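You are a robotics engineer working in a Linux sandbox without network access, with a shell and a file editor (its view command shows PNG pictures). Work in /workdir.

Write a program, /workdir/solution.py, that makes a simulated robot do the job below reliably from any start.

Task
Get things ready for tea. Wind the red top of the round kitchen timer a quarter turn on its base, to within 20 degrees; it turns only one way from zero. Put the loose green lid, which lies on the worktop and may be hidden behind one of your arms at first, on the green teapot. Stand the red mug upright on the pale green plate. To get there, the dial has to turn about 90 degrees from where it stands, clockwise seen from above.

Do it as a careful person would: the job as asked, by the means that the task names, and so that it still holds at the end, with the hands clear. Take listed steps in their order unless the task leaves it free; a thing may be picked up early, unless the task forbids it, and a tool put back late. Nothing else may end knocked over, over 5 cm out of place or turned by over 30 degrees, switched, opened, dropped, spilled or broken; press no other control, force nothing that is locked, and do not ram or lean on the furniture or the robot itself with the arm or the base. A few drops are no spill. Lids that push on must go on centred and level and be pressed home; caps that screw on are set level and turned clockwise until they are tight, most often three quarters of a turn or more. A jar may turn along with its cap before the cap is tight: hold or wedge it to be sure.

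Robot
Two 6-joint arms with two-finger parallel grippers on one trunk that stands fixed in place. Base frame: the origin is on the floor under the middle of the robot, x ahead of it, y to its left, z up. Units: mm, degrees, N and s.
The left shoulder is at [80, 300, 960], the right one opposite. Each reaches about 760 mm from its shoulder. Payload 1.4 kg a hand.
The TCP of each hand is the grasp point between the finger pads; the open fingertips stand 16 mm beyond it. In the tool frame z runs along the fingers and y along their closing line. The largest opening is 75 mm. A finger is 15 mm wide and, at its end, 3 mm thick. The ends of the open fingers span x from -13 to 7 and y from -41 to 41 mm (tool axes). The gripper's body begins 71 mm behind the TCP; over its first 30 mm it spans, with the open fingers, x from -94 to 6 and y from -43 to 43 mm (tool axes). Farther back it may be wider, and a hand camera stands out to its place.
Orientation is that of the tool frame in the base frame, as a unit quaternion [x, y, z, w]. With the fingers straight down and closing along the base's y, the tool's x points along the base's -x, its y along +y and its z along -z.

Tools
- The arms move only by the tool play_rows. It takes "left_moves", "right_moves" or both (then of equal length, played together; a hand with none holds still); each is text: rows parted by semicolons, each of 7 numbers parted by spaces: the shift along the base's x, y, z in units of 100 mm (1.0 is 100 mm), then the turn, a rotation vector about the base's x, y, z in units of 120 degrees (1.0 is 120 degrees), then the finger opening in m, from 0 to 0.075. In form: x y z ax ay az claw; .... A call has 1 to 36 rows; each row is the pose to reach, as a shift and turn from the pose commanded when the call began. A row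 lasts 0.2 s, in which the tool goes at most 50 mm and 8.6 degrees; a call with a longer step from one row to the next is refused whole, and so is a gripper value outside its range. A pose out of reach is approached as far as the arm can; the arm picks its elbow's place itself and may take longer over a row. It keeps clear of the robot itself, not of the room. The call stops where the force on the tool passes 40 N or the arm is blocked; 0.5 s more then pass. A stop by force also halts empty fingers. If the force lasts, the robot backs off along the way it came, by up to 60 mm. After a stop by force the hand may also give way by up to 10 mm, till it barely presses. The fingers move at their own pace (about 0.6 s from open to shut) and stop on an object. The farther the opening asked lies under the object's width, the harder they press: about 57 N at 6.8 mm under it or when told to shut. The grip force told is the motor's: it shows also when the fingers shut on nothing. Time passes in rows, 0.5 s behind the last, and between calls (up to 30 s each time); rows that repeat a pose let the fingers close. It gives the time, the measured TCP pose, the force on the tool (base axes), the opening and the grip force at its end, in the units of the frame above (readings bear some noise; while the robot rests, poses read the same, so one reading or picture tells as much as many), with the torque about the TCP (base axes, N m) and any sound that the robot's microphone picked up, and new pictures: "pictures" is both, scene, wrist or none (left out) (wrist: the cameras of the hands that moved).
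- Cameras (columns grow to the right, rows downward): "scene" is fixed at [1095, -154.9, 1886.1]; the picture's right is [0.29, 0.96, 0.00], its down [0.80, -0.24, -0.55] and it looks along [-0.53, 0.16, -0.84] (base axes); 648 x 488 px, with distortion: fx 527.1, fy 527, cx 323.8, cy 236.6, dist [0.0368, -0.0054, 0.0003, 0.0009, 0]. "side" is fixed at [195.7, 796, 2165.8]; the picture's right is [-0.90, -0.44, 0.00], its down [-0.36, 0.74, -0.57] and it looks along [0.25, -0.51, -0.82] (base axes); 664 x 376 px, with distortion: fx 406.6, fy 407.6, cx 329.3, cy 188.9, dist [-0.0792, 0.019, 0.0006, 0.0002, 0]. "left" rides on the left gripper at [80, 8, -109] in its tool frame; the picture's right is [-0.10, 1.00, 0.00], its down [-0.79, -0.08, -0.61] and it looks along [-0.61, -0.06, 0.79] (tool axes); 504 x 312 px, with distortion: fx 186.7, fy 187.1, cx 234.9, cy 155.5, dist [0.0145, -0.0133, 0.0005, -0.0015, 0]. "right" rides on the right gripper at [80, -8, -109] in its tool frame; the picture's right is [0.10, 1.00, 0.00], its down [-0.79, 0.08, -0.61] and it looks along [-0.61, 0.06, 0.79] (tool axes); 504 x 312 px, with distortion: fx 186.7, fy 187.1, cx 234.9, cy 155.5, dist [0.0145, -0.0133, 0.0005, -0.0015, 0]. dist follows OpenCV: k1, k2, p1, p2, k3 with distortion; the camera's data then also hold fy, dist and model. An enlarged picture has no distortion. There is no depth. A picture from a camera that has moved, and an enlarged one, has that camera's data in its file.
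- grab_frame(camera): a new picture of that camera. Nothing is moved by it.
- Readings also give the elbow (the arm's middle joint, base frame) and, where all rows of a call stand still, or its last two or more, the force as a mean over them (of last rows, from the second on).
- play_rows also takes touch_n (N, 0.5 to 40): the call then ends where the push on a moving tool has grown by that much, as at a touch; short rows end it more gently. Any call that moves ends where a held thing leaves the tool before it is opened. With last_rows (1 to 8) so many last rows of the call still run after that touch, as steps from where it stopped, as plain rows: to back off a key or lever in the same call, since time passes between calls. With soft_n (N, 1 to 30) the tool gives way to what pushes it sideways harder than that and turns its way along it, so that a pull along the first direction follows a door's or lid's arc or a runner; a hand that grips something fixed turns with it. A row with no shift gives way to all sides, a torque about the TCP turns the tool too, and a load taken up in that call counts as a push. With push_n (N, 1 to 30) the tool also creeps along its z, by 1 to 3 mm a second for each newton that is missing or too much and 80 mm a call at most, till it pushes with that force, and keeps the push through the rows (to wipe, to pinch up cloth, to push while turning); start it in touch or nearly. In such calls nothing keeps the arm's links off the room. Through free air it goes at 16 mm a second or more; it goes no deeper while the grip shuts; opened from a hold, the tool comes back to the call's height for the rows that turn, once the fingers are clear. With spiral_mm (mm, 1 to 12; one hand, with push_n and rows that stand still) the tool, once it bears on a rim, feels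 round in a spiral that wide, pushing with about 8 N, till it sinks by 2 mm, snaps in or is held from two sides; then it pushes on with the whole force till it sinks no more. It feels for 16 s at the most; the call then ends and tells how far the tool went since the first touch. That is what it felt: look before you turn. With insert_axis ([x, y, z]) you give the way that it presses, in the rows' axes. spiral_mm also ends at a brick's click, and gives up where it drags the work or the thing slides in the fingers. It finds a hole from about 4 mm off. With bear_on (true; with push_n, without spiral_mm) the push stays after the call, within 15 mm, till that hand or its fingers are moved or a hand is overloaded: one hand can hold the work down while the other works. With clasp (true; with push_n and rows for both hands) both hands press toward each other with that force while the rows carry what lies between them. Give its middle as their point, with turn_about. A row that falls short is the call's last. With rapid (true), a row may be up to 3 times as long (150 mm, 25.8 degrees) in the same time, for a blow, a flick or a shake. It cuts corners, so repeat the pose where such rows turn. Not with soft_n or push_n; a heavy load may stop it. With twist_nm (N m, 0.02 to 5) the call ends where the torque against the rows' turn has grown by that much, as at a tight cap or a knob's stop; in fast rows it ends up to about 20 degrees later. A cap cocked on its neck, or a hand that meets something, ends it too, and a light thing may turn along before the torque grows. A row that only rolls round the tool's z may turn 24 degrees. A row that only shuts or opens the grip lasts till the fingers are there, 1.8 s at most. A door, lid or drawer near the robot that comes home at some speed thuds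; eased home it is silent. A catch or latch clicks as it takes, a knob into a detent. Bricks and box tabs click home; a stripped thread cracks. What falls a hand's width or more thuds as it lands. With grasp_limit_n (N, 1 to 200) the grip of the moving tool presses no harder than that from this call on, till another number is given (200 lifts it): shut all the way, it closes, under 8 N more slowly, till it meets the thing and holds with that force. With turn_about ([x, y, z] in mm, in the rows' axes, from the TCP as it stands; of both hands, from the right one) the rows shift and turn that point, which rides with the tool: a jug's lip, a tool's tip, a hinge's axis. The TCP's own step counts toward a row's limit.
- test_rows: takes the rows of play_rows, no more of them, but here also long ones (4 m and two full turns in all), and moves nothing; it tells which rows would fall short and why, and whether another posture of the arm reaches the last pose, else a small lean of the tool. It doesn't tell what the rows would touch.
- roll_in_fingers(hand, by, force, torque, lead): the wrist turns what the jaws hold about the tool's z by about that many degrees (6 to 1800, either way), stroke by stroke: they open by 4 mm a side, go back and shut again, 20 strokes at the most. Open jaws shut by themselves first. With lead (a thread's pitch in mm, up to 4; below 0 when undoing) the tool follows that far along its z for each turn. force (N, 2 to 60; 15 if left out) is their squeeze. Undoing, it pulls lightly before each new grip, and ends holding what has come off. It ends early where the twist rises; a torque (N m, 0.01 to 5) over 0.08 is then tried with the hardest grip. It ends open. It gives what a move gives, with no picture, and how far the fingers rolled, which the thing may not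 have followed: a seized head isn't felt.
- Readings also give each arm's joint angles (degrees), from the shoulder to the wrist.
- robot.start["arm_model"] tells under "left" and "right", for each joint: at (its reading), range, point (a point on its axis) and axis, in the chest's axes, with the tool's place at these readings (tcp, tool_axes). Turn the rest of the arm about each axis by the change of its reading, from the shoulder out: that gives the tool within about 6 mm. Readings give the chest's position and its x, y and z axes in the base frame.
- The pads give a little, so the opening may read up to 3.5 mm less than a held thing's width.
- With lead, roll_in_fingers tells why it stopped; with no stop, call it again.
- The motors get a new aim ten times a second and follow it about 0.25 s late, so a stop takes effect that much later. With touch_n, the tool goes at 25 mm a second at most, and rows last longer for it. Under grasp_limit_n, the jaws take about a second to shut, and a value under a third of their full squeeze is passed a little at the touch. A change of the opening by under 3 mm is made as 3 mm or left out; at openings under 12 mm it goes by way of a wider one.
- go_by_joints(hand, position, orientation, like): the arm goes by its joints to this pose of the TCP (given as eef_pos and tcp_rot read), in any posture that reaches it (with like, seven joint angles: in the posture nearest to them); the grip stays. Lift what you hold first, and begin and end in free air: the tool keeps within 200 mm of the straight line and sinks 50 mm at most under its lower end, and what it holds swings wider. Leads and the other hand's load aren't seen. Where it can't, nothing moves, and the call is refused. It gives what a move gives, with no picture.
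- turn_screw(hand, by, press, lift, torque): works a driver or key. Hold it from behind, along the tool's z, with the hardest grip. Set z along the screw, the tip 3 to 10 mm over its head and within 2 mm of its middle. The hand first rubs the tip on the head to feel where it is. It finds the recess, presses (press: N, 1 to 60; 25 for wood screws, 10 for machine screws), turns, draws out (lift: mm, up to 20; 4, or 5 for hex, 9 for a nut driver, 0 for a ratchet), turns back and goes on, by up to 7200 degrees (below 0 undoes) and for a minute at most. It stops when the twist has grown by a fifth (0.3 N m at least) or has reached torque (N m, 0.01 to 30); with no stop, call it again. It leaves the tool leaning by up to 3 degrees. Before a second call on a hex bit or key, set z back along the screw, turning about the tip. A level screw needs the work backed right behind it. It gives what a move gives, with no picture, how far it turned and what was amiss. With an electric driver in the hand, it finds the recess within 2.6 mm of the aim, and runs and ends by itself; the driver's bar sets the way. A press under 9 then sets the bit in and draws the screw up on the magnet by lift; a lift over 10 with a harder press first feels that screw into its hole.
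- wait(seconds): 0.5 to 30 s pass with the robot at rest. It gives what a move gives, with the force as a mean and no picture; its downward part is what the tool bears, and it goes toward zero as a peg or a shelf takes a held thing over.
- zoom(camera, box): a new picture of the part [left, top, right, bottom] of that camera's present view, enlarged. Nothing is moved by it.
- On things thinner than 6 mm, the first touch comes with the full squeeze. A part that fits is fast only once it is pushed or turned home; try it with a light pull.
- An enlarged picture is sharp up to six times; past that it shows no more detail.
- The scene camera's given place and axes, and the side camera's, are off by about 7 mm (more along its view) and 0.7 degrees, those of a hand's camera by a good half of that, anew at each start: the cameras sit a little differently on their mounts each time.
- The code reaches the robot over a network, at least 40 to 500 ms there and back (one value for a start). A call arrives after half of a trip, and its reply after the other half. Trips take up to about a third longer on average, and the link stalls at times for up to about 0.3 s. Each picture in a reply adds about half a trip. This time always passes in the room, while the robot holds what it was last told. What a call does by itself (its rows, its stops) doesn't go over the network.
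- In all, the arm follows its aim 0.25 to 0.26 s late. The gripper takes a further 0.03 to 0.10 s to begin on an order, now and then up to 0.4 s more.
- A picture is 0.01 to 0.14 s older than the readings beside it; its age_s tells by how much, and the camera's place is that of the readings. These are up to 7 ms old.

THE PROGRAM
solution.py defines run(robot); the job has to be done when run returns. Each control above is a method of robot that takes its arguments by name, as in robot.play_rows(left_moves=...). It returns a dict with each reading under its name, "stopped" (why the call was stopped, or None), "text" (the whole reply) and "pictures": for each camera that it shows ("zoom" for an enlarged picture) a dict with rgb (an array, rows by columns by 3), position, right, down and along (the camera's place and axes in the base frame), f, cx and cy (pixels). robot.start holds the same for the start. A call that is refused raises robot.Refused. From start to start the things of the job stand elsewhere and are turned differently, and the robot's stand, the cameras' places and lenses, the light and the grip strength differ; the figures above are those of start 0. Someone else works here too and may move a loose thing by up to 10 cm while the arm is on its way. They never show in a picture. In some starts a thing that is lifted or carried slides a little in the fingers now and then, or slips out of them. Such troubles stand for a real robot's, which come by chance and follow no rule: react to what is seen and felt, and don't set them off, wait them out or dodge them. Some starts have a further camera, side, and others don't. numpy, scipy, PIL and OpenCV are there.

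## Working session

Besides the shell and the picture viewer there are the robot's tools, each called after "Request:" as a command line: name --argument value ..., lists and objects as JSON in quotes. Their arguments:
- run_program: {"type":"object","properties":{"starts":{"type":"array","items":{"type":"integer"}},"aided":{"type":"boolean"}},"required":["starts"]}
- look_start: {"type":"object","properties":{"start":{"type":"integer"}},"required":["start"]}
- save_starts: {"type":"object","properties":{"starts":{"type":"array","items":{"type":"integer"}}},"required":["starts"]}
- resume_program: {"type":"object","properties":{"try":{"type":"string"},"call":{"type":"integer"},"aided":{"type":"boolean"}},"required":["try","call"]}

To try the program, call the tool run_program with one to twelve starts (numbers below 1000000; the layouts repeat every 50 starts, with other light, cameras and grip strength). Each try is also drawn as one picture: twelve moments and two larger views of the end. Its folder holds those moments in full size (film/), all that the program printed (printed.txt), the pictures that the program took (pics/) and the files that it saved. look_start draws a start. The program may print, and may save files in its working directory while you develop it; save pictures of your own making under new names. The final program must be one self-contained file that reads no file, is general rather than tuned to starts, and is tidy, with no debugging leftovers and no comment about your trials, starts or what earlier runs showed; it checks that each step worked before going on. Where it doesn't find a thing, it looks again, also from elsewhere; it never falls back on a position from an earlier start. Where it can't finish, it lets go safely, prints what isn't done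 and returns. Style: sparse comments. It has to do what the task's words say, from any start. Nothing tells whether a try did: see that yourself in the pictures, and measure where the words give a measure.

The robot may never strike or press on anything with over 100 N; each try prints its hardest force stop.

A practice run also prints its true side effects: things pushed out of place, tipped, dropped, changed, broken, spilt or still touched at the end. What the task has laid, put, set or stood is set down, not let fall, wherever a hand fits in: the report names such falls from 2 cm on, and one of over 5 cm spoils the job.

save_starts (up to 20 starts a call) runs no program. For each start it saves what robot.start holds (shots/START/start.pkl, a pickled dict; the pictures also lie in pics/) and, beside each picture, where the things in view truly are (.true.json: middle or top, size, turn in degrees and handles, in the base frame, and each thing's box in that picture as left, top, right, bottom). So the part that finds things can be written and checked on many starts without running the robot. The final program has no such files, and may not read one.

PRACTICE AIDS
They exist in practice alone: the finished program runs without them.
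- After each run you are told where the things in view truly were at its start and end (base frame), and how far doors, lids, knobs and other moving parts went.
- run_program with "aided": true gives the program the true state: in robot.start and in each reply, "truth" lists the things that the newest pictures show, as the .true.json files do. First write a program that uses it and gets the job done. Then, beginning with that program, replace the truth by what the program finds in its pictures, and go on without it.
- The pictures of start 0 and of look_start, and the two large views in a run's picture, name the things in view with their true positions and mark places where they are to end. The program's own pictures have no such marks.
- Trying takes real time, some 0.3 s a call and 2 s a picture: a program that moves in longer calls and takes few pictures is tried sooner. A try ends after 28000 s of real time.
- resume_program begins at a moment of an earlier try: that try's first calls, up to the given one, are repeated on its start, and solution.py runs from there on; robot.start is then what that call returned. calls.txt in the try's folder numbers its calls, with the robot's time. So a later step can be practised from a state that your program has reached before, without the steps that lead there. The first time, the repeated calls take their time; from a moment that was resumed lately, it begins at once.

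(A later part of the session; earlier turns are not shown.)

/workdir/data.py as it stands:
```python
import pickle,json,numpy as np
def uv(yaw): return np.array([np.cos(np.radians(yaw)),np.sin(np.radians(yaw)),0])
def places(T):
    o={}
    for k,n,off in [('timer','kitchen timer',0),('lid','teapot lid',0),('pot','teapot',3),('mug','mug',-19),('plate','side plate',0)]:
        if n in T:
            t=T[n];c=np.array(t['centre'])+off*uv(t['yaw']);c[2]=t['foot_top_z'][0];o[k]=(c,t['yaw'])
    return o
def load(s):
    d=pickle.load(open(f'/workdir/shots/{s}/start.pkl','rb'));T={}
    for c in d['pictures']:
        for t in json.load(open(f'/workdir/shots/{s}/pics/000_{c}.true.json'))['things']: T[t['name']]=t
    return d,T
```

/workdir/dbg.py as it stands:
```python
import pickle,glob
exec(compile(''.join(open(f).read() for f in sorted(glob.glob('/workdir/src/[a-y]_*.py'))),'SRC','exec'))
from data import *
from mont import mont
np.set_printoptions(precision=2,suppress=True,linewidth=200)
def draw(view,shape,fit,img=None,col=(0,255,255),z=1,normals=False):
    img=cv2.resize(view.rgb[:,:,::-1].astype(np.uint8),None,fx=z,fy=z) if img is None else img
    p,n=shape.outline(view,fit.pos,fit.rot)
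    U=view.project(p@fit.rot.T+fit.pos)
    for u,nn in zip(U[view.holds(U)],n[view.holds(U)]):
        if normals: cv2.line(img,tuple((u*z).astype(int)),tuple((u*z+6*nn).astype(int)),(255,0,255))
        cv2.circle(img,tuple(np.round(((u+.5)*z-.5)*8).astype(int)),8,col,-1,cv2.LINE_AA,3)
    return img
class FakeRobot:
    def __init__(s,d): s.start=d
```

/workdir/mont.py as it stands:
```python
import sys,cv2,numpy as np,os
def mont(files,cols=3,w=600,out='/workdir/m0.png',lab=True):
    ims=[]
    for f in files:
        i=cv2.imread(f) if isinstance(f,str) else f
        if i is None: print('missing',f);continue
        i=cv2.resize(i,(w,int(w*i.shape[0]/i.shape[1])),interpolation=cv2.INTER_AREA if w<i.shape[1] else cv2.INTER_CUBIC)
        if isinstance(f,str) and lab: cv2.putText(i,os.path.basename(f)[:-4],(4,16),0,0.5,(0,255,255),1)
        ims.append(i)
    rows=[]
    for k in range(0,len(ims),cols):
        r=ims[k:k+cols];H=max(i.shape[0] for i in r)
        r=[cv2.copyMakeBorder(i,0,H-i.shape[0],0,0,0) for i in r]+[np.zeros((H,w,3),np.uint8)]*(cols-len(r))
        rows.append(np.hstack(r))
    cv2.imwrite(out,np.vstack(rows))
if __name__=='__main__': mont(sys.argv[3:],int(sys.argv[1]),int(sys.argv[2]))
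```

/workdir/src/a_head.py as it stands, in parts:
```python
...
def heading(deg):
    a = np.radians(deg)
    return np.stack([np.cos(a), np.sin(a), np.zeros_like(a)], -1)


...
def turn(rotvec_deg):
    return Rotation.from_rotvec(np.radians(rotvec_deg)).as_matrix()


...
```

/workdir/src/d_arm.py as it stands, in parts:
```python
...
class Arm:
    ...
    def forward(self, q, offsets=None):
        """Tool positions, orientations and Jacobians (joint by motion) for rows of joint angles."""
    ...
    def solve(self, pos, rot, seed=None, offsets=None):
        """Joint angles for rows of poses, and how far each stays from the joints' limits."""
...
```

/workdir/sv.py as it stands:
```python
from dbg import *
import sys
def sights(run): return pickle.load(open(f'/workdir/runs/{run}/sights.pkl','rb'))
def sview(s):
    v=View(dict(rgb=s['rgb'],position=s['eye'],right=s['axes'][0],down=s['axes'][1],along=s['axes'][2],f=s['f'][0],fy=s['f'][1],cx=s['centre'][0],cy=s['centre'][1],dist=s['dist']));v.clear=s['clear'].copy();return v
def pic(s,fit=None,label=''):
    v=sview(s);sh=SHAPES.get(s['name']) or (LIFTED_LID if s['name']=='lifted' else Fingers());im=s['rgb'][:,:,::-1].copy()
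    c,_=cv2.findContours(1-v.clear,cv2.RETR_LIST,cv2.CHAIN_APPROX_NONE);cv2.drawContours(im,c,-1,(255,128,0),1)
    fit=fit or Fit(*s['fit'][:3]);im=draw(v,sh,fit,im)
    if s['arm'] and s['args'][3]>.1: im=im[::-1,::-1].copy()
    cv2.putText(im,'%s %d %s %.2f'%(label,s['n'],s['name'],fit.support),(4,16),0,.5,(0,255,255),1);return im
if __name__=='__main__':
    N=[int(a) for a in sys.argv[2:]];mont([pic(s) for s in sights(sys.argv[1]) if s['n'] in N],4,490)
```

```bash
cd /workdir && cat > t24.py <<'E'
from sv import *
np.set_printoptions(precision=1,suppress=True,linewidth=220,formatter={'float':lambda v:'%6.1f'%v})
NAMES = {'timer': 'kitchen timer', 'lid': 'teapot lid', 'pot': 'teapot', 'mug': 'mug', 'plate': 'side plate'}
def truth(T,name):
    t = T.get(NAMES[name])
    if not t: return np.full(3, np.nan)
    c = np.array(t['centre']) + {'pot': 3, 'mug': -19}.get(name, 0) * heading(t['yaw']); c[2] -= t['size'][2] / 2
    return c
def rows(run):
    st=int(run.split('start')[1]); d,_=load(st%50); arms={h:Arm(FakeRobot(d),h) for h in ('left','right')}; out=[]
    for s in sights(run):
        if not s['arm'] or s['args'][3]<.1 or s['name'] not in('timer','lid','mug','pot') or s['held']==s['name'] or s['fit'][2]<0.65 or s['args'][2][0]>60: continue
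        side,(p,r),q,w=s['arm']; a=arms[side]; (rp,),(rr,),(jac,)=a.forward(q,AS_READ)
        M=rr@r.T; mid=SHAPES[s['name']].middle
        fp=rp+M@(s['fit'][0]+s['fit'][1]@mid-p); up=M@s['fit'][1][:,2]
        tp=truth(s['T'],s['name'])+mid
        w_=np.degrees(np.cross(up,UP))   # rotation that takes read to true
        tcp=tp+turn(w_)@(rp-fp)
        out.append(dict(n=s['n'],name=s['name'],side=side,q=q,rp=rp,rr=rr,jac=jac,lever=fp-rp,w=w_,e=tcp-rp,sup=s['fit'][2],arm=a,run=run))
    return out
if __name__=='__main__':
  for run in sys.argv[1:]:
    print(run); last=None
    for o in rows(run):
        if last is not None and np.abs(o['q']-last).max()<4: continue
        last=o['q']
        print('%3d %5s %s'%(o['n'],o['name'],o['side'][0]),'q',np.round(o['q']).astype(int).tolist().__repr__().ljust(30),'w',o['w'][:2],'e',o['e'],'lever',o['lever'],'%.2f'%o['sup'])
E
python t24.py 020_start27 020_start4 020_start8 020_start0 020_start1 020_start17
```

```text
020_start27
 15 timer l q [29, 45, 41, 73, 132, 60]      w [   6.0    6.3] e [   1.4   15.0  -15.9] lever [  22.1   -5.9  -33.4] 0.96
 19 timer l q [28, 44, 45, 66, 130, 63]      w [   6.0    6.6] e [   0.6   11.5  -18.9] lever [   2.1    3.1  -27.4] 0.94
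 23 timer l q [28, 39, 60, 54, 130, 63]      w [   5.4    6.9] e [   3.7   11.9  -17.1] lever [  -2.6    0.7    0.9] 0.96
 29 timer l q [20, 21, 84, 25, 95, 10]       w [   5.0    7.1] e [   7.7    4.9  -28.8] lever [   2.6    1.5  -28.8] 0.98
 35 timer l q [35, 47, 38, 75, 134, 85]      w [   6.2    5.3] e [   4.9   17.7  -18.4] lever [  23.1   44.6  -39.9] 1.00
 47   lid r q [-9, 48, 48, 30, 90, 0]        w [  -0.8    0.9] e [  -0.1    0.8    2.4] lever [  27.2   -9.1  -73.2] 0.80
 66   lid r q [-8, 27, 82, 19, 90, 0]        w [  -0.6    0.7] e [  -0.0    0.7    2.8] lever [  36.7   -7.1  -69.3] 0.78
 68   lid r q [-8, 35, 74, 18, 90, 0]        w [  -0.5    0.6] e [  -0.2    0.8    2.4] lever [   4.1   -2.6  -45.8] 0.69
 80   lid r q [-8, 28, 81, 19, 90, 0]        w [  -0.8    0.8] e [  -0.3    0.9    3.0] lever [  33.7   -7.0  -68.5] 0.79
 82   lid r q [-8, 35, 75, 18, 89, 0]        w [  -0.6    1.0] e [   0.1    1.2    2.3] lever [   4.8   -2.1  -45.2] 0.71
 92   pot r q [13, 40, 42, 43, 90, 1]        w [  -1.3   -0.2] e [  -0.1   -0.3    1.6] lever [  -0.3    2.5 -118.8] 0.67
106   mug l q [8, 38, 45, 57, 57, -33]       w [   4.4    7.5] e [   4.8   -5.5  -27.3] lever [  95.1  -37.3  -76.7] 0.83
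117   mug l q [16, 20, 73, 29, 79, -9]       w [   4.7    7.3] e [  12.9    1.6  -32.1] lever [  96.8  -25.1  -93.7] 0.72
119   mug l q [19, 47, 31, 44, 81, -7]       w [   6.0    9.1] e [  -4.5    7.4  -57.9] lever [  43.8   17.5  -76.1] 0.73
020_start4
 15 timer l q [29, 50, 40, 41, 126, 27]      w [   0.7    1.5] e [   4.2    4.1   -4.2] lever [  30.0    2.2  -56.8] 1.00
 19 timer l q [27, 58, 31, 40, 125, 26]      w [   0.8    1.6] e [   3.0    1.3   -4.1] lever [   0.8    3.6  -31.9] 0.99
 27 timer l q [27, 56, 44, 30, 124, 26]      w [   0.4    7.4] e [ -15.1   -5.6   -5.0] lever [  15.5    8.0    8.9] 0.69
 35 timer l q [23, 46, 56, 20, 106, 10]      w [   0.9    1.7] e [   2.6    1.1   -5.4] lever [  -2.0   -1.3  -25.0] 0.96
 39 timer l q [29, 49, 42, 39, 126, 28]      w [   0.8    1.6] e [   3.9    3.7   -3.9] lever [  29.7    3.2  -64.1] 1.00
 41 timer l q [27, 56, 36, 37, 125, 27]      w [   0.8    1.5] e [   2.8    1.3   -4.1] lever [   2.6    3.2  -32.6] 0.98
 53 timer l q [23, 45, 59, 18, 106, 10]      w [   0.7   -0.1] e [   1.6    1.1   -4.3] lever [  -0.0   -1.4  -24.1] 0.81
 57 timer l q [29, 49, 42, 39, 127, 28]      w [   0.8    1.6] e [   3.8    3.6   -3.6] lever [  30.3    3.8  -63.3] 1.00
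 59 timer l q [27, 57, 34, 37, 126, 27]      w [   0.7    1.6] e [   2.7    0.9   -4.1] lever [   0.9    5.0  -32.1] 0.98
 65 timer l q [27, 55, 46, 28, 125, 26]      w [  -2.2    6.9] e [ -36.0    2.5   -6.4] lever [  35.7   -1.9   12.0] 0.85
 71 timer l q [22, 47, 40, 35, 102, 8]       w [   0.7    1.4] e [   2.2   -0.1   -4.6] lever [   4.9   -6.1  -88.5] 1.00
 76 timer l q [29, 48, 42, 39, 126, 28]      w [   0.8    1.6] e [   3.6    3.3   -4.0] lever [  30.2    3.4  -62.2] 1.00
 78 timer l q [27, 56, 35, 38, 125, 26]      w [   0.7    1.6] e [   2.6    0.6   -4.1] lever [   3.7    2.9  -30.6] 0.96
 84 timer l q [27, 54, 46, 28, 125, 26]      w [  -0.8    5.2] e [ -26.7    2.2   -4.7] lever [  29.0   -0.2    4.5] 0.85
 90 timer l q [23, 49, 43, 31, 107, 11]      w [   0.8    1.5] e [   2.4   -0.1   -5.4] lever [  -0.3    0.4  -62.9] 1.00
 95 timer l q [27, 49, 41, 40, 120, 24]      w [   0.8    1.6] e [   3.5    3.3   -4.6] lever [  28.0    0.4  -55.2] 1.00
 97 timer l q [26, 56, 35, 39, 120, 23]      w [   0.8    1.6] e [   2.6    0.7   -4.3] lever [   4.9    2.0  -31.1] 0.99
101 timer l q [25, 54, 46, 30, 119, 23]      w [   0.9    2.2] e [ -26.6   -9.2   -3.8] lever [  29.5   11.2    3.9] 0.84
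107 timer l q [25, 50, 40, 34, 117, 19]      w [   0.7    1.5] e [   2.3    0.1   -4.7] lever [   3.6   -4.9  -65.3] 1.00
112 timer l q [27, 49, 41, 41, 120, 24]      w [   0.8    1.6] e [   3.5    3.1   -4.5] lever [  29.7    1.3  -52.2] 1.00
114 timer l q [26, 56, 34, 39, 119, 23]      w [   0.7    1.6] e [   2.4    0.5   -3.9] lever [   3.0    2.5  -35.0] 0.96
120 timer l q [25, 54, 46, 29, 119, 23]      w [   0.8    1.3] e [ -29.4  -10.2   -3.7] lever [  32.2   12.4    0.9] 0.84
126 timer l q [24, 51, 39, 35, 117, 19]      w [   0.7    1.5] e [   2.4    0.2   -4.5] lever [   1.5   -7.2  -62.3] 1.00
131 timer l q [29, 49, 43, 38, 126, 28]      w [   0.8    1.6] e [   3.4    3.1   -4.4] lever [  29.2    4.8  -51.7] 1.00
133 timer l q [27, 56, 36, 36, 125, 26]      w [   0.7    1.8] e [   2.8    0.9   -4.1] lever [   1.0    3.2  -35.3] 0.96
137 timer l q [27, 54, 48, 27, 125, 26]      w [  -0.9    2.6] e [ -30.1    2.7   -7.3] lever [  32.1   -1.7    9.1] 0.78
145 timer l q [21, 51, 35, 35, 101, 7]       w [   1.0    1.6] e [   2.4   -0.7   -5.2] lever [  -8.5   -3.9  -80.3] 1.00
150 timer l q [29, 49, 42, 39, 126, 27]      w [   0.8    1.6] e [   3.8    3.9   -3.9] lever [  29.9    3.4  -60.3] 1.00
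152 timer l q [27, 56, 35, 37, 125, 26]      w [   0.7    1.5] e [   2.8    0.8   -4.2] lever [   0.9    3.3  -32.4] 0.99
158 timer l q [27, 54, 48, 27, 124, 26]      w [  -1.2    6.8] e [ -20.6    1.6   -5.0] lever [  23.0   -0.3    7.2] 0.66
166 timer l q [23, 45, 59, 17, 105, 9]       w [   1.0    1.8] e [   3.0    1.2   -5.3] lever [   0.6   -2.3  -27.2] 0.97
170 timer l q [29, 47, 44, 37, 127, 28]      w [   0.9    1.6] e [   4.4    3.6   -4.2] lever [  31.0    3.6  -62.0] 1.00
172 timer l q [27, 55, 38, 34, 125, 26]      w [   0.7    1.6] e [   3.4    0.9   -4.3] lever [   0.7    2.8  -34.5] 0.98
180 timer l q [27, 54, 49, 26, 125, 26]      w [  -0.2    2.2] e [ -21.9    2.7   -6.6] lever [  25.7   -0.8    8.1] 0.77
185   lid r q [-10, 29, 74, 33, 90, 0]       w [   0.4    2.0] e [   1.3    1.8   -3.1] lever [  40.6  -16.4  -64.3] 0.96
189   lid r q [-11, 38, 64, 33, 90, 0]       w [   0.5    2.0] e [   1.9    2.8   -3.5] lever [   4.7   -3.2  -47.1] 0.97
198   pot r q [15, 35, 44, 55, 90, -1]       w [  -0.6    1.6] e [   1.4   -1.2   -4.5] lever [   1.7    5.5 -116.1] 0.74
211   mug l q [19, 21, 63, 72, 92, 5]        w [   0.6    1.0] e [   1.1    1.5   -3.3] lever [  51.0   28.6 -105.5] 0.83
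215   mug l q [18, 21, 72, 56, 92, 4]        w [   0.6    1.2] e [   0.9   -0.4   -4.1] lever [  10.7   36.6  -76.1] 0.74
219   mug l q [18, 20, 83, 46, 92, 4]        w [   0.6    1.4] e [   1.3    1.0   -4.4] lever [   8.5   33.5  -33.4] 0.79
236   mug l q [-14, 47, 29, 72, 86, -3]      w [  -0.4    1.4] e [   2.4    0.2   -4.2] lever [  -3.8   35.2  -74.5] 0.87
020_start8
 18 timer l q [29, 45, 47, 35, 110, 15]      w [   1.3    1.9] e [   3.5    2.3   -5.1] lever [  24.1   -6.2  -56.7] 0.99
 22 timer l q [29, 51, 43, 31, 110, 15]      w [   1.3    1.6] e [   2.1   -1.2   -6.0] lever [   0.3    5.7  -32.3] 0.71
 26 timer l q [28, 49, 55, 22, 109, 15]      w [   1.4    3.4] e [ -24.6   11.8   -5.7] lever [  27.1  -11.8    7.1] 0.83
 32 timer l q [28, 47, 46, 29, 106, 11]      w [   1.2    1.8] e [   3.5    0.3   -6.0] lever [   3.3    5.0  -65.2] 1.00
 39 timer l q [33, 49, 40, 40, 126, 28]      w [   1.3    1.4] e [   4.2    3.5   -4.0] lever [  29.4    0.8  -64.5] 0.99
 41 timer l q [32, 56, 34, 37, 125, 27]      w [   1.3    1.5] e [   2.8   -0.4   -4.4] lever [   0.8    4.9  -34.2] 0.76
 49 timer l q [31, 55, 45, 29, 124, 26]      w [  -0.3    6.6] e [ -30.7    4.7   -6.1] lever [  30.3   -4.9    9.9] 0.84
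 65   lid r q [-6, 47, 49, 32, 90, 0]        w [   2.0    0.2] e [  -0.7   -0.6    4.1] lever [  33.9  -11.2  -72.2] 0.87
 69   lid r q [-6, 58, 34, 36, 90, -1]       w [   2.2    0.3] e [  -1.2    0.5    3.2] lever [   5.7   -4.7  -46.7] 0.73
 82   pot r q [12, 45, 37, 38, 85, -5]       w [   2.3   -0.2] e [  -4.2   -1.6    3.0] lever [   6.8    2.0 -124.4] 0.80
102   lid r q [12, 37, 47, 37, 84, -6]       w [  -0.4    5.6] e [   3.1    1.2    6.4] lever [  37.6   14.2  -66.2] 0.66
115   pot r q [13, 49, 31, 41, 85, -6]       w [   2.3    0.2] e [  -4.6   -0.4    2.9] lever [   4.5   -2.5 -123.6] 0.74
150   pot r q [11, 43, 45, 31, 79, -7]       w [   2.3   -0.0] e [  -5.3    0.8    2.8] lever [   7.4   -5.2 -115.1] 0.70
153   pot r q [11, 41, 49, 29, 79, -7]       w [   2.4   -0.3] e [  -4.3    0.3    2.6] lever [   8.0   -0.3 -112.5] 0.68
164   mug l q [4, 16, 78, 42, 86, -4]        w [   1.5    2.5] e [   7.0    2.2   -5.9] lever [  61.8  -52.7  -90.1] 0.75
166   mug l q [5, 34, 56, 46, 86, -3]        w [   1.4    2.3] e [   6.0   -0.8   -6.6] lever [  -8.1  -34.0  -76.8] 0.73
186   mug l q [-23, 53, 21, 62, 97, 8]       w [  -0.5    2.4] e [   5.3   -0.7   -8.4] lever [  19.8  -30.4  -74.0] 0.77
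020_start0
 15 timer l q [33, 45, 41, 64, 126, 45]      w [  -3.3   -3.4] e [  -2.8   -4.8    7.5] lever [  24.9   12.5  -68.6] 0.99
 19 timer l q [30, 51, 37, 61, 124, 39]      w [  -3.1   -3.4] e [  -4.2   -7.4    7.0] lever [  -0.4    2.5  -31.3] 1.00
 21 timer l q [30, 49, 49, 52, 124, 39]      w [  -3.3   -2.9] e [  -3.4   -7.5    7.3] lever [   0.3   -0.7    2.7] 0.87
 27 timer l q [22, 37, 65, 35, 84, -8]       w [  -1.9   -1.3] e [  -4.7   -5.6    7.9] lever [  -0.5    1.3  -25.9] 0.97
 31 timer l q [32, 44, 43, 62, 122, 36]      w [  -3.2   -3.2] e [  -3.2   -4.6    7.2] lever [  25.2    9.5  -62.7] 1.00
 33 timer l q [30, 48, 43, 56, 121, 33]      w [  -3.1   -3.1] e [  -4.4   -7.3    7.3] lever [   1.0    2.9  -31.3] 0.99
 36 timer l q [29, 46, 54, 47, 121, 33]      w [  -3.1   -2.8] e [  -3.2   -6.9    7.6] lever [   0.1   -0.7    3.9] 0.83
 42 timer l q [20, 38, 62, 38, 78, -14]      w [  -1.7   -1.3] e [  -5.8   -6.3    7.8] lever [  -0.9    1.5  -30.5] 0.99
 48   lid r q [-7, 37, 62, 35, 90, 0]        w [   1.1   -1.7] e [  -1.5   -1.9   10.9] lever [  35.2  -16.7  -80.1] 0.85
 52   lid r q [-8, 48, 51, 37, 90, -2]       w [   1.1   -1.7] e [  -2.5   -1.9    9.4] lever [   6.6   -1.7  -43.2] 0.74
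 63   pot r q [14, 38, 44, 51, 89, -2]       w [   1.5   -1.9] e [  -3.2   -0.5    9.6] lever [  -6.6   -1.4 -115.9] 0.70
 67   pot r q [14, 35, 49, 50, 89, -2]       w [   1.6   -2.3] e [  -3.6    0.6    9.3] lever [   1.2   -2.2 -111.3] 0.67
 77   mug l q [4, 23, 79, 30, 97, 3]         w [  -2.0   -2.1] e [   1.8    1.9    9.1] lever [  82.3  -28.3  -86.2] 0.92
 79   mug l q [3, 51, 34, 48, 96, 2]         w [  -1.9   -2.4] e [  -1.5   -4.6    6.2] lever [  -3.3  -27.9  -79.0] 0.86
 83   mug l q [3, 46, 51, 34, 96, 2]         w [  -1.8   -1.3] e [   0.5   -3.7    7.9] lever [  -3.3  -32.6  -40.1] 0.92
105   mug l q [-18, 40, 51, 39, 87, -3]      w [  -1.0   -2.3] e [   1.5    0.8    7.9] lever [   2.6  -32.5  -79.4] 0.85
020_start1
 15 timer r q [23, 30, 62, 51, 80, -14]      w [  -2.4   -0.1] e [   1.7   -1.2   -3.9] lever [   5.1   25.9  -57.2] 1.00
 19 timer r q [24, 25, 81, 28, 78, -10]      w [  -2.9    0.1] e [   2.8   -1.7   -5.2] lever [  -0.9    1.2  -29.6] 1.00
 22 timer r q [24, 26, 88, 20, 78, -9]       w [  -3.0    0.5] e [   2.6   -0.8   -4.9] lever [   0.2   -1.8    1.4] 0.93
 28 timer r q [31, 26, 79, 30, 107, 20]      w [  -3.1    1.3] e [   1.9   -1.3   -5.1] lever [   0.2    1.8  -26.7] 0.93
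 32 timer r q [24, 25, 69, 44, 79, -10]      w [  -2.6    0.0] e [   1.8    1.1   -4.1] lever [  14.1   12.1  -71.5] 1.00
 34 timer r q [23, 23, 87, 22, 77, -9]       w [  -2.9    0.2] e [   2.4    0.8   -5.1] lever [   0.6    1.3  -28.7] 1.00
 36 timer r q [23, 24, 93, 14, 77, -8]       w [  -3.2    0.7] e [   3.2   -0.0   -5.0] lever [  -0.1   -0.2    3.9] 0.93
 42 timer r q [31, 24, 85, 24, 109, 21]      w [  -3.2    1.4] e [   2.3   -3.1   -5.2] lever [  -0.1    2.1  -27.6] 0.89
 46 timer r q [24, 25, 69, 44, 79, -10]      w [  -2.7    0.2] e [   0.9    1.0   -4.3] lever [  14.9   10.7  -71.8] 1.00
 48 timer r q [23, 22, 87, 21, 77, -9]       w [  -3.0    0.2] e [   1.9    0.5   -5.2] lever [   0.3    1.9  -30.7] 1.00
 50 timer r q [23, 24, 93, 13, 77, -8]       w [  -3.3    0.7] e [   2.6   -0.7   -5.0] lever [  -0.9    0.3    4.5] 0.91
 56 timer r q [32, 24, 84, 25, 111, 23]      w [  -3.2    1.6] e [   1.6   -1.5   -5.0] lever [   1.6    2.4  -27.1] 0.89
 61   lid r q [-20, 19, 88, 27, 91, 4]       w [  -0.4    2.7] e [   0.7    1.1   -1.0] lever [  37.6  -19.3  -69.2] 0.86
 63   lid r q [-21, 28, 81, 25, 90, 4]       w [  -0.3    3.1] e [   0.3    1.8   -1.4] lever [   6.1   -0.9  -46.3] 0.82
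 79   lid r q [-21, 10, 100, 24, 91, 4]      w [  -0.1    2.5] e [  -0.2    2.3   -0.2] lever [  32.0  -13.9  -68.5] 0.84
 81   lid r q [-21, 17, 96, 20, 91, 3]       w [  -0.0    2.5] e [  -0.3    2.0   -1.1] lever [   5.0   -1.4  -45.8] 0.83
 91   pot r q [5, 4, 89, 40, 91, 4]          w [  -2.0    1.7] e [  -0.1   -1.7   -1.2] lever [   3.5    7.7 -115.6] 0.69
107   mug l q [25, 27, 55, 71, 88, -4]       w [   1.2    2.3] e [   2.9    1.9   -6.7] lever [  26.1  -33.9  -98.4] 0.90
111   mug l q [23, 35, 49, 68, 88, -5]       w [   1.2    2.2] e [   1.0   -0.4   -6.9] lever [ -15.5  -28.0  -76.7] 0.92
115   mug l q [23, 31, 65, 55, 87, -7]       w [   1.2    2.1] e [   1.1    0.9   -6.5] lever [ -17.5  -31.1  -34.0] 0.93
132   mug l q [-20, 13, 80, 58, 86, -15]     w [  -0.8    2.1] e [   1.5   -3.0   -5.0] lever [   7.6  -34.1  -74.0] 0.82
020_start17
 15 timer l q [35, 44, 44, 78, 134, 70]      w [  -2.2   -1.6] e [   2.2    6.0   -1.2] lever [  50.5   37.5  -40.4] 1.00
 17 timer l q [29, 52, 32, 76, 133, 59]      w [  -2.3   -1.5] e [   2.1    0.1   -0.8] lever [   1.7    7.9  -31.8] 0.99
 19 timer l q [28, 50, 36, 73, 132, 57]      w [  -2.5   -1.3] e [   2.5    0.8   -0.5] lever [  -0.5    1.2  -32.0] 1.00
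 21 timer l q [28, 48, 48, 64, 132, 58]      w [  -2.6   -1.4] e [   2.8    1.3   -0.7] lever [  -0.5   -0.4    0.8] 0.94
 27 timer l q [21, 27, 79, 29, 98, 4]        w [  -2.4    0.7] e [   0.8   -0.9   -1.0] lever [  -1.5    1.6  -27.1] 0.99
 31 timer l q [31, 44, 40, 73, 131, 55]      w [  -2.7   -0.9] e [   1.8    3.6   -0.5] lever [  24.8   15.2  -62.4] 1.00
 33 timer l q [28, 45, 46, 64, 131, 51]      w [  -2.6   -1.2] e [   1.7   -0.2   -0.4] lever [   0.3    4.2  -31.8] 1.00
 35 timer l q [28, 43, 58, 54, 130, 51]      w [  -2.7   -1.0] e [   2.3    1.4   -0.8] lever [   0.6   -1.0    4.0] 0.95
 41 timer l q [19, 26, 81, 28, 92, -2]       w [  -2.3    1.0] e [   0.2   -1.1   -0.7] lever [   0.5    1.0  -30.1] 0.99
 47   lid r q [-5, 40, 63, 24, 90, 0]        w [   1.6   -1.1] e [  -2.4   -0.8    9.8] lever [  41.4    4.5  -79.3] 0.86
 51   lid r q [-4, 53, 46, 28, 90, -1]       w [   1.3   -1.2] e [  -3.8   -2.6    9.0] lever [   5.8    2.2  -44.1] 0.66
 64   pot r q [16, 53, 26, 41, 80, -7]       w [   2.3   -1.8] e [  -9.1   -1.7    6.9] lever [   5.8   -3.2 -116.2] 0.65
 88   mug l q [8, 31, 62, 45, 80, -16]       w [  -2.0    2.0] e [   2.4    4.3   -1.0] lever [  93.6  -11.4  -78.7] 0.96
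 90   mug l q [11, 52, 31, 47, 79, -13]      w [  -2.5    2.1] e [  -0.5    0.1   -2.6] lever [  15.2   35.3  -77.8] 0.66
 92   mug l q [11, 46, 51, 32, 79, -13]      w [  -2.4    1.7] e [  -1.7   -0.8   -1.8] lever [  14.4   35.0  -39.3] 0.81
126   mug l q [-11, 21, 80, 32, 84, -11]     w [  -3.4    0.9] e [   0.6    2.1    0.0] lever [  74.3   41.5  -68.8] 0.92
131   mug l q [-11, 35, 48, 60, 85, -12]     w [  -2.9    0.7] e [   0.2    4.7   -0.6] lever [  70.8   35.7  -91.4] 0.92
135   mug l q [-10, 48, 33, 53, 85, -10]     w [  -3.8    0.8] e [  -1.2    0.3   -0.8] lever [  -3.7   36.4  -74.6] 0.66
158   mug l q [-8, 43, 43, 47, 92, -3]       w [  -3.6    0.1] e [   0.6   -1.7   -1.5] lever [  -9.7   37.5  -72.8] 0.77
```

```bash
cd /workdir && cat > t25.py <<'E'
from t24 import *
for run in sys.argv[1:]:
  last=None
  for o in rows(run):
    if last is not None and np.abs(o['q']-last).max()<4: continue
    last=o['q']
    if np.linalg.norm(o['e'][:2])>20: continue
    a=o['arm']; q,m=a.solve(o['rp']+o['e'],turn(o['w'])@o['rr'],o['q'],AS_READ)
    q2,m2=a.solve(o['rp'],turn(o['w'])@o['rr'],o['q'],AS_READ)
    if o['q'][2]<45 or o['q'][3]>60: print(run[4:],o['n'],o['side'][0],o['q'],'true',q[0],'%.0f'%m[0],'rot only',q2[0,2:4],'%.0f'%m2[0])
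E
python t25.py 020_start27 020_start0 020_start17 020_start8 017_start0; python - <<'E'
from dbg import *
np.set_printoptions(precision=1,suppress=True,linewidth=200)
d,_=load(27);print(d['arm_model']['left'])
E
```

```text
start27 15 l [  29.4   44.9   40.9   73.5  131.5   60.1] true [  28.4   59.0   17.4   89.8  133.3   57.9] -2 rot only [  -9.1  104.4] -90
start27 19 l [  28.3   44.0   44.9   65.7  130.3   63.3] true [  27.7   56.5   24.7   80.8  132.1   61.6] 7 rot only [  -7.3   98.8] -90
start27 35 l [  35.1   46.8   37.9   75.5  134.3   84.5] true [  33.7   59.7   16.8   89.6  135.9   81.7] -2 rot only [  30.1   85.7] -90
start27 92 r [  13.1   40.3   42.5   42.6   89.7    0.8] true [  13.4   40.7   41.4   43.4   90.7   -0.0] 39 rot only [  42.2   42.8] 40
start27 106 l [   8.3   37.5   45.0   56.8   56.6  -33.4] true [   9.8   60.7    3.8   82.9   60.1  -34.0] -90 rot only [  -5.0   90.3] -90
start27 119 l [  18.5   47.1   31.2   43.7   80.6   -7.5] true [  18.7   58.0   17.2   57.4   82.4   -9.6] -90 rot only [  31.2   54.4] -90
start0 15 l [  32.7   44.5   40.9   64.0  125.6   44.6] true [  33.1   38.4   51.2   55.9  125.0   45.6] 32 rot only [  54.3   53.1] 35
start0 19 l [  30.2   51.1   37.4   60.8  124.5   39.2] true [  30.8   44.5   48.9   52.1  124.0   40.5] 36 rot only [  51.8   49.4] 39
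start0 31 l [  31.8   43.7   43.3   61.5  122.0   35.6] true [  32.2   37.9   52.8   53.9  121.4   36.6] 34 rot only [  55.4   51.5] 36
start0 33 l [  29.5   47.8   43.4   56.0  121.1   33.4] true [  30.2   42.2   52.8   48.6  120.5   34.8] 39 rot only [  55.3   46.1] 42
start0 63 r [  13.9   37.9   44.0   51.3   89.5   -1.8] true [  13.6   34.5   48.7   47.8   88.6   -1.2] 40 rot only [  51.1   45.4] 43
start0 79 l [   3.1   50.6   33.7   47.5   96.2    2.3] true [   3.1   45.9   42.3   41.3   95.1    3.7] 40 rot only [  44.1   39.6] 42
start17 15 l [  35.2   44.2   43.9   77.6  133.8   69.8] true [  34.1   39.5   52.6   70.5  132.6   68.8] 18 rot only [  50.7   72.1] 16
start17 17 l [  28.8   52.4   31.9   76.3  132.6   59.3] true [  28.2   48.0   40.3   69.8  131.2   59.2] 18 rot only [  41.3   69.6] 18
start17 19 l [  28.1   50.2   36.3   72.9  132.4   57.4] true [  27.4   46.7   42.7   67.6  130.7   57.3] 20 rot only [  43.8   67.4] 21
start17 21 l [  28.1   47.6   48.5   63.6  132.4   57.7] true [  27.3   44.9   53.4   58.8  130.6   57.5] 29 rot only [  54.1   58.8] 29
start17 31 l [  30.8   43.9   40.4   73.5  131.4   54.5] true [  29.7   40.2   46.9   68.3  129.3   54.2] 20 rot only [  46.1   69.1] 19
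start17 33 l [  28.0   45.0   46.2   64.2  130.7   51.2] true [  27.4   42.4   50.8   60.1  128.9   51.4] 28 rot only [  51.5   59.8] 28
start17 64 r [  16.0   53.2   25.5   41.0   79.6   -6.8] true [  15.7   43.8   43.4   30.0   78.5   -5.5] 41 rot only [  39.3   30.8] 37
start17 90 l [  10.6   51.6   31.0   47.1   79.2  -12.8] true [   9.9   55.3   23.9   51.7   76.8  -11.1] 22 rot only [  17.6   55.1] 16
start17 131 l [ -10.9   35.0   47.7   60.5   85.2  -12.0] true [ -12.4   37.5   43.2   63.7   82.2  -11.6] 24 rot only [  43.8   63.5] 25
start17 135 l [ -10.1   48.4   33.0   53.1   85.0  -10.5] true [ -11.2   51.7   26.5   57.6   81.6   -8.7] 24 rot only [  23.3   59.2] 21
start17 158 l [  -8.0   43.3   43.1   47.0   92.2   -2.6] true [  -8.9   44.4   41.2   48.5   89.1   -0.6] 39 rot only [  40.7   48.9] 39
start8 22 l [  28.7   51.3   43.3   31.3  109.9   15.2] true [  28.8   55.4   35.8   36.6  110.2   14.9] 34 rot only [  35.5   37.5] 34
start8 39 l [  33.4   49.1   40.3   40.3  125.9   28.1] true [  32.9   52.7   33.6   44.8  125.7   27.4] 32 rot only [  32.6   46.1] 31
start8 41 l [  31.7   56.5   34.3   37.4  124.9   26.6] true [  31.7   64.0   19.6   46.4  125.1   26.3] 18 rot only [  21.9   45.8] 20
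start8 69 r [  -6.4   58.2   33.7   36.3   89.9   -1.5] true [  -6.9   59.3   30.5   39.0   88.2   -0.1] 29 rot only [  30.6   38.5] 29
start8 82 r [  12.3   45.5   36.6   37.9   84.9   -4.8] true [  11.7   42.5   41.9   34.7   83.3   -3.1] 40 rot only [  40.0   35.2] 38
start8 115 r [  12.6   48.6   30.6   41.1   85.0   -6.0] true [  12.2   45.6   35.9   38.4   83.5   -4.3] 34 rot only [  33.1   39.2] 31
start8 150 r [  11.4   42.9   44.6   31.1   79.1   -7.2] true [  11.1   40.4   49.0   28.4   77.8   -5.3] 47 rot only [  46.9   28.9] 45
start8 186 l [ -22.8   53.2   21.4   61.9   96.9    7.8] true [ -22.4   68.0   -6.7   76.8   97.5    7.7] -90 rot only [  14.2   67.9] -90
start0 15 l [  33.3   55.7   17.2   79.2  128.5   50.5] true [  33.8   44.9   34.9   66.5  127.7   51.7] 22 rot only [  49.6   56.8] 31
start0 21 l [  30.5   48.7   36.5   62.9  122.6   35.3] true [  31.1   41.5   50.8   53.4  122.3   36.5] 35 rot only [  47.0   54.9] 33
start0 23 l [  29.5   50.2   37.6   58.7  121.5   33.8] true [  30.2   43.6   49.0   50.0  121.0   35.2] 38 rot only [  52.0   47.2] 41
start0 25 l [  29.4   48.1   43.1   55.8  121.2   33.4] true [  30.0   42.8   52.0   48.8  120.6   34.7] 39 rot only [  54.9   46.0] 42
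start0 37 l [  32.7   51.0   30.4   70.7  125.4   42.1] true [  33.1   41.9   46.7   59.3  124.9   43.0] 29 rot only [  48.3   57.4] 31
start0 39 l [  30.1   56.4   26.1   67.6  124.6   39.7] true [  30.9   46.4   44.4   55.5  124.3   41.0] 33 rot only [  46.2   53.2] 35
start0 55 r [  -8.1   50.5   44.6   42.4   89.7   -1.8] true [  -8.7   44.2   54.9   35.3   88.5   -1.5] 53 rot only [  54.1   34.2] 52
start0 75 r [  13.8   49.0   19.6   66.3   89.7   -2.2] true [  13.5   40.1   35.3   57.1   88.8   -1.6] 31 rot only [  37.3   54.9] 33
start0 78 r [  14.2   44.2   31.6   60.7   89.7   -2.1] true [  14.1   38.1   41.6   54.1   88.9   -1.5] 34 rot only [  43.5   52.1] 36
start0 88 l [   5.3   38.6   42.2   65.4   98.3    9.0] true [   4.4   36.4   45.5   62.0   96.9    8.9] 26 rot only [  49.9   59.5] 29
{'at': [0.3, 26.52, 0.0, 93.25, 59.69, 90.46, -0.23], 'range': [[-148.0, 173.0], [-88.0, 118.0], [0.0, 0.0], [2.0, 175.0], [-88.0, 88.0], [2.0, 178.0], [-118.0, 118.0]], 'point': [[60.0, 300.0, -40.9], [80.0, 299.9, 0.0], [80.0, 299.9, 0.0], [197.9, 299.3, 236.2], [440.3, 298.0, 166.6], [480.5, 297.8, 93.0], [441.4, 298.3, 57.4]], 'axis': [[0.0, 0.0, -1.0], [0.0053, 1.0, 0.0], [0.0, 0.0, 0.0], [0.0053, 1.0, 0.0], [0.0053, 1.0, 0.0], [0.9999, -0.0053, 0.0094], [-0.0094, -0.008, 0.9999]], 'slides': [False, False, False, False, False, False, False], 'tcp': [398.6, 299.7, -74.1], 'tool_axes': [[-0.9999, 0.0093, -0.0094], [0.0092, 0.9999, 0.0081], [0.0094, 0.008, -0.9999]]}
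```

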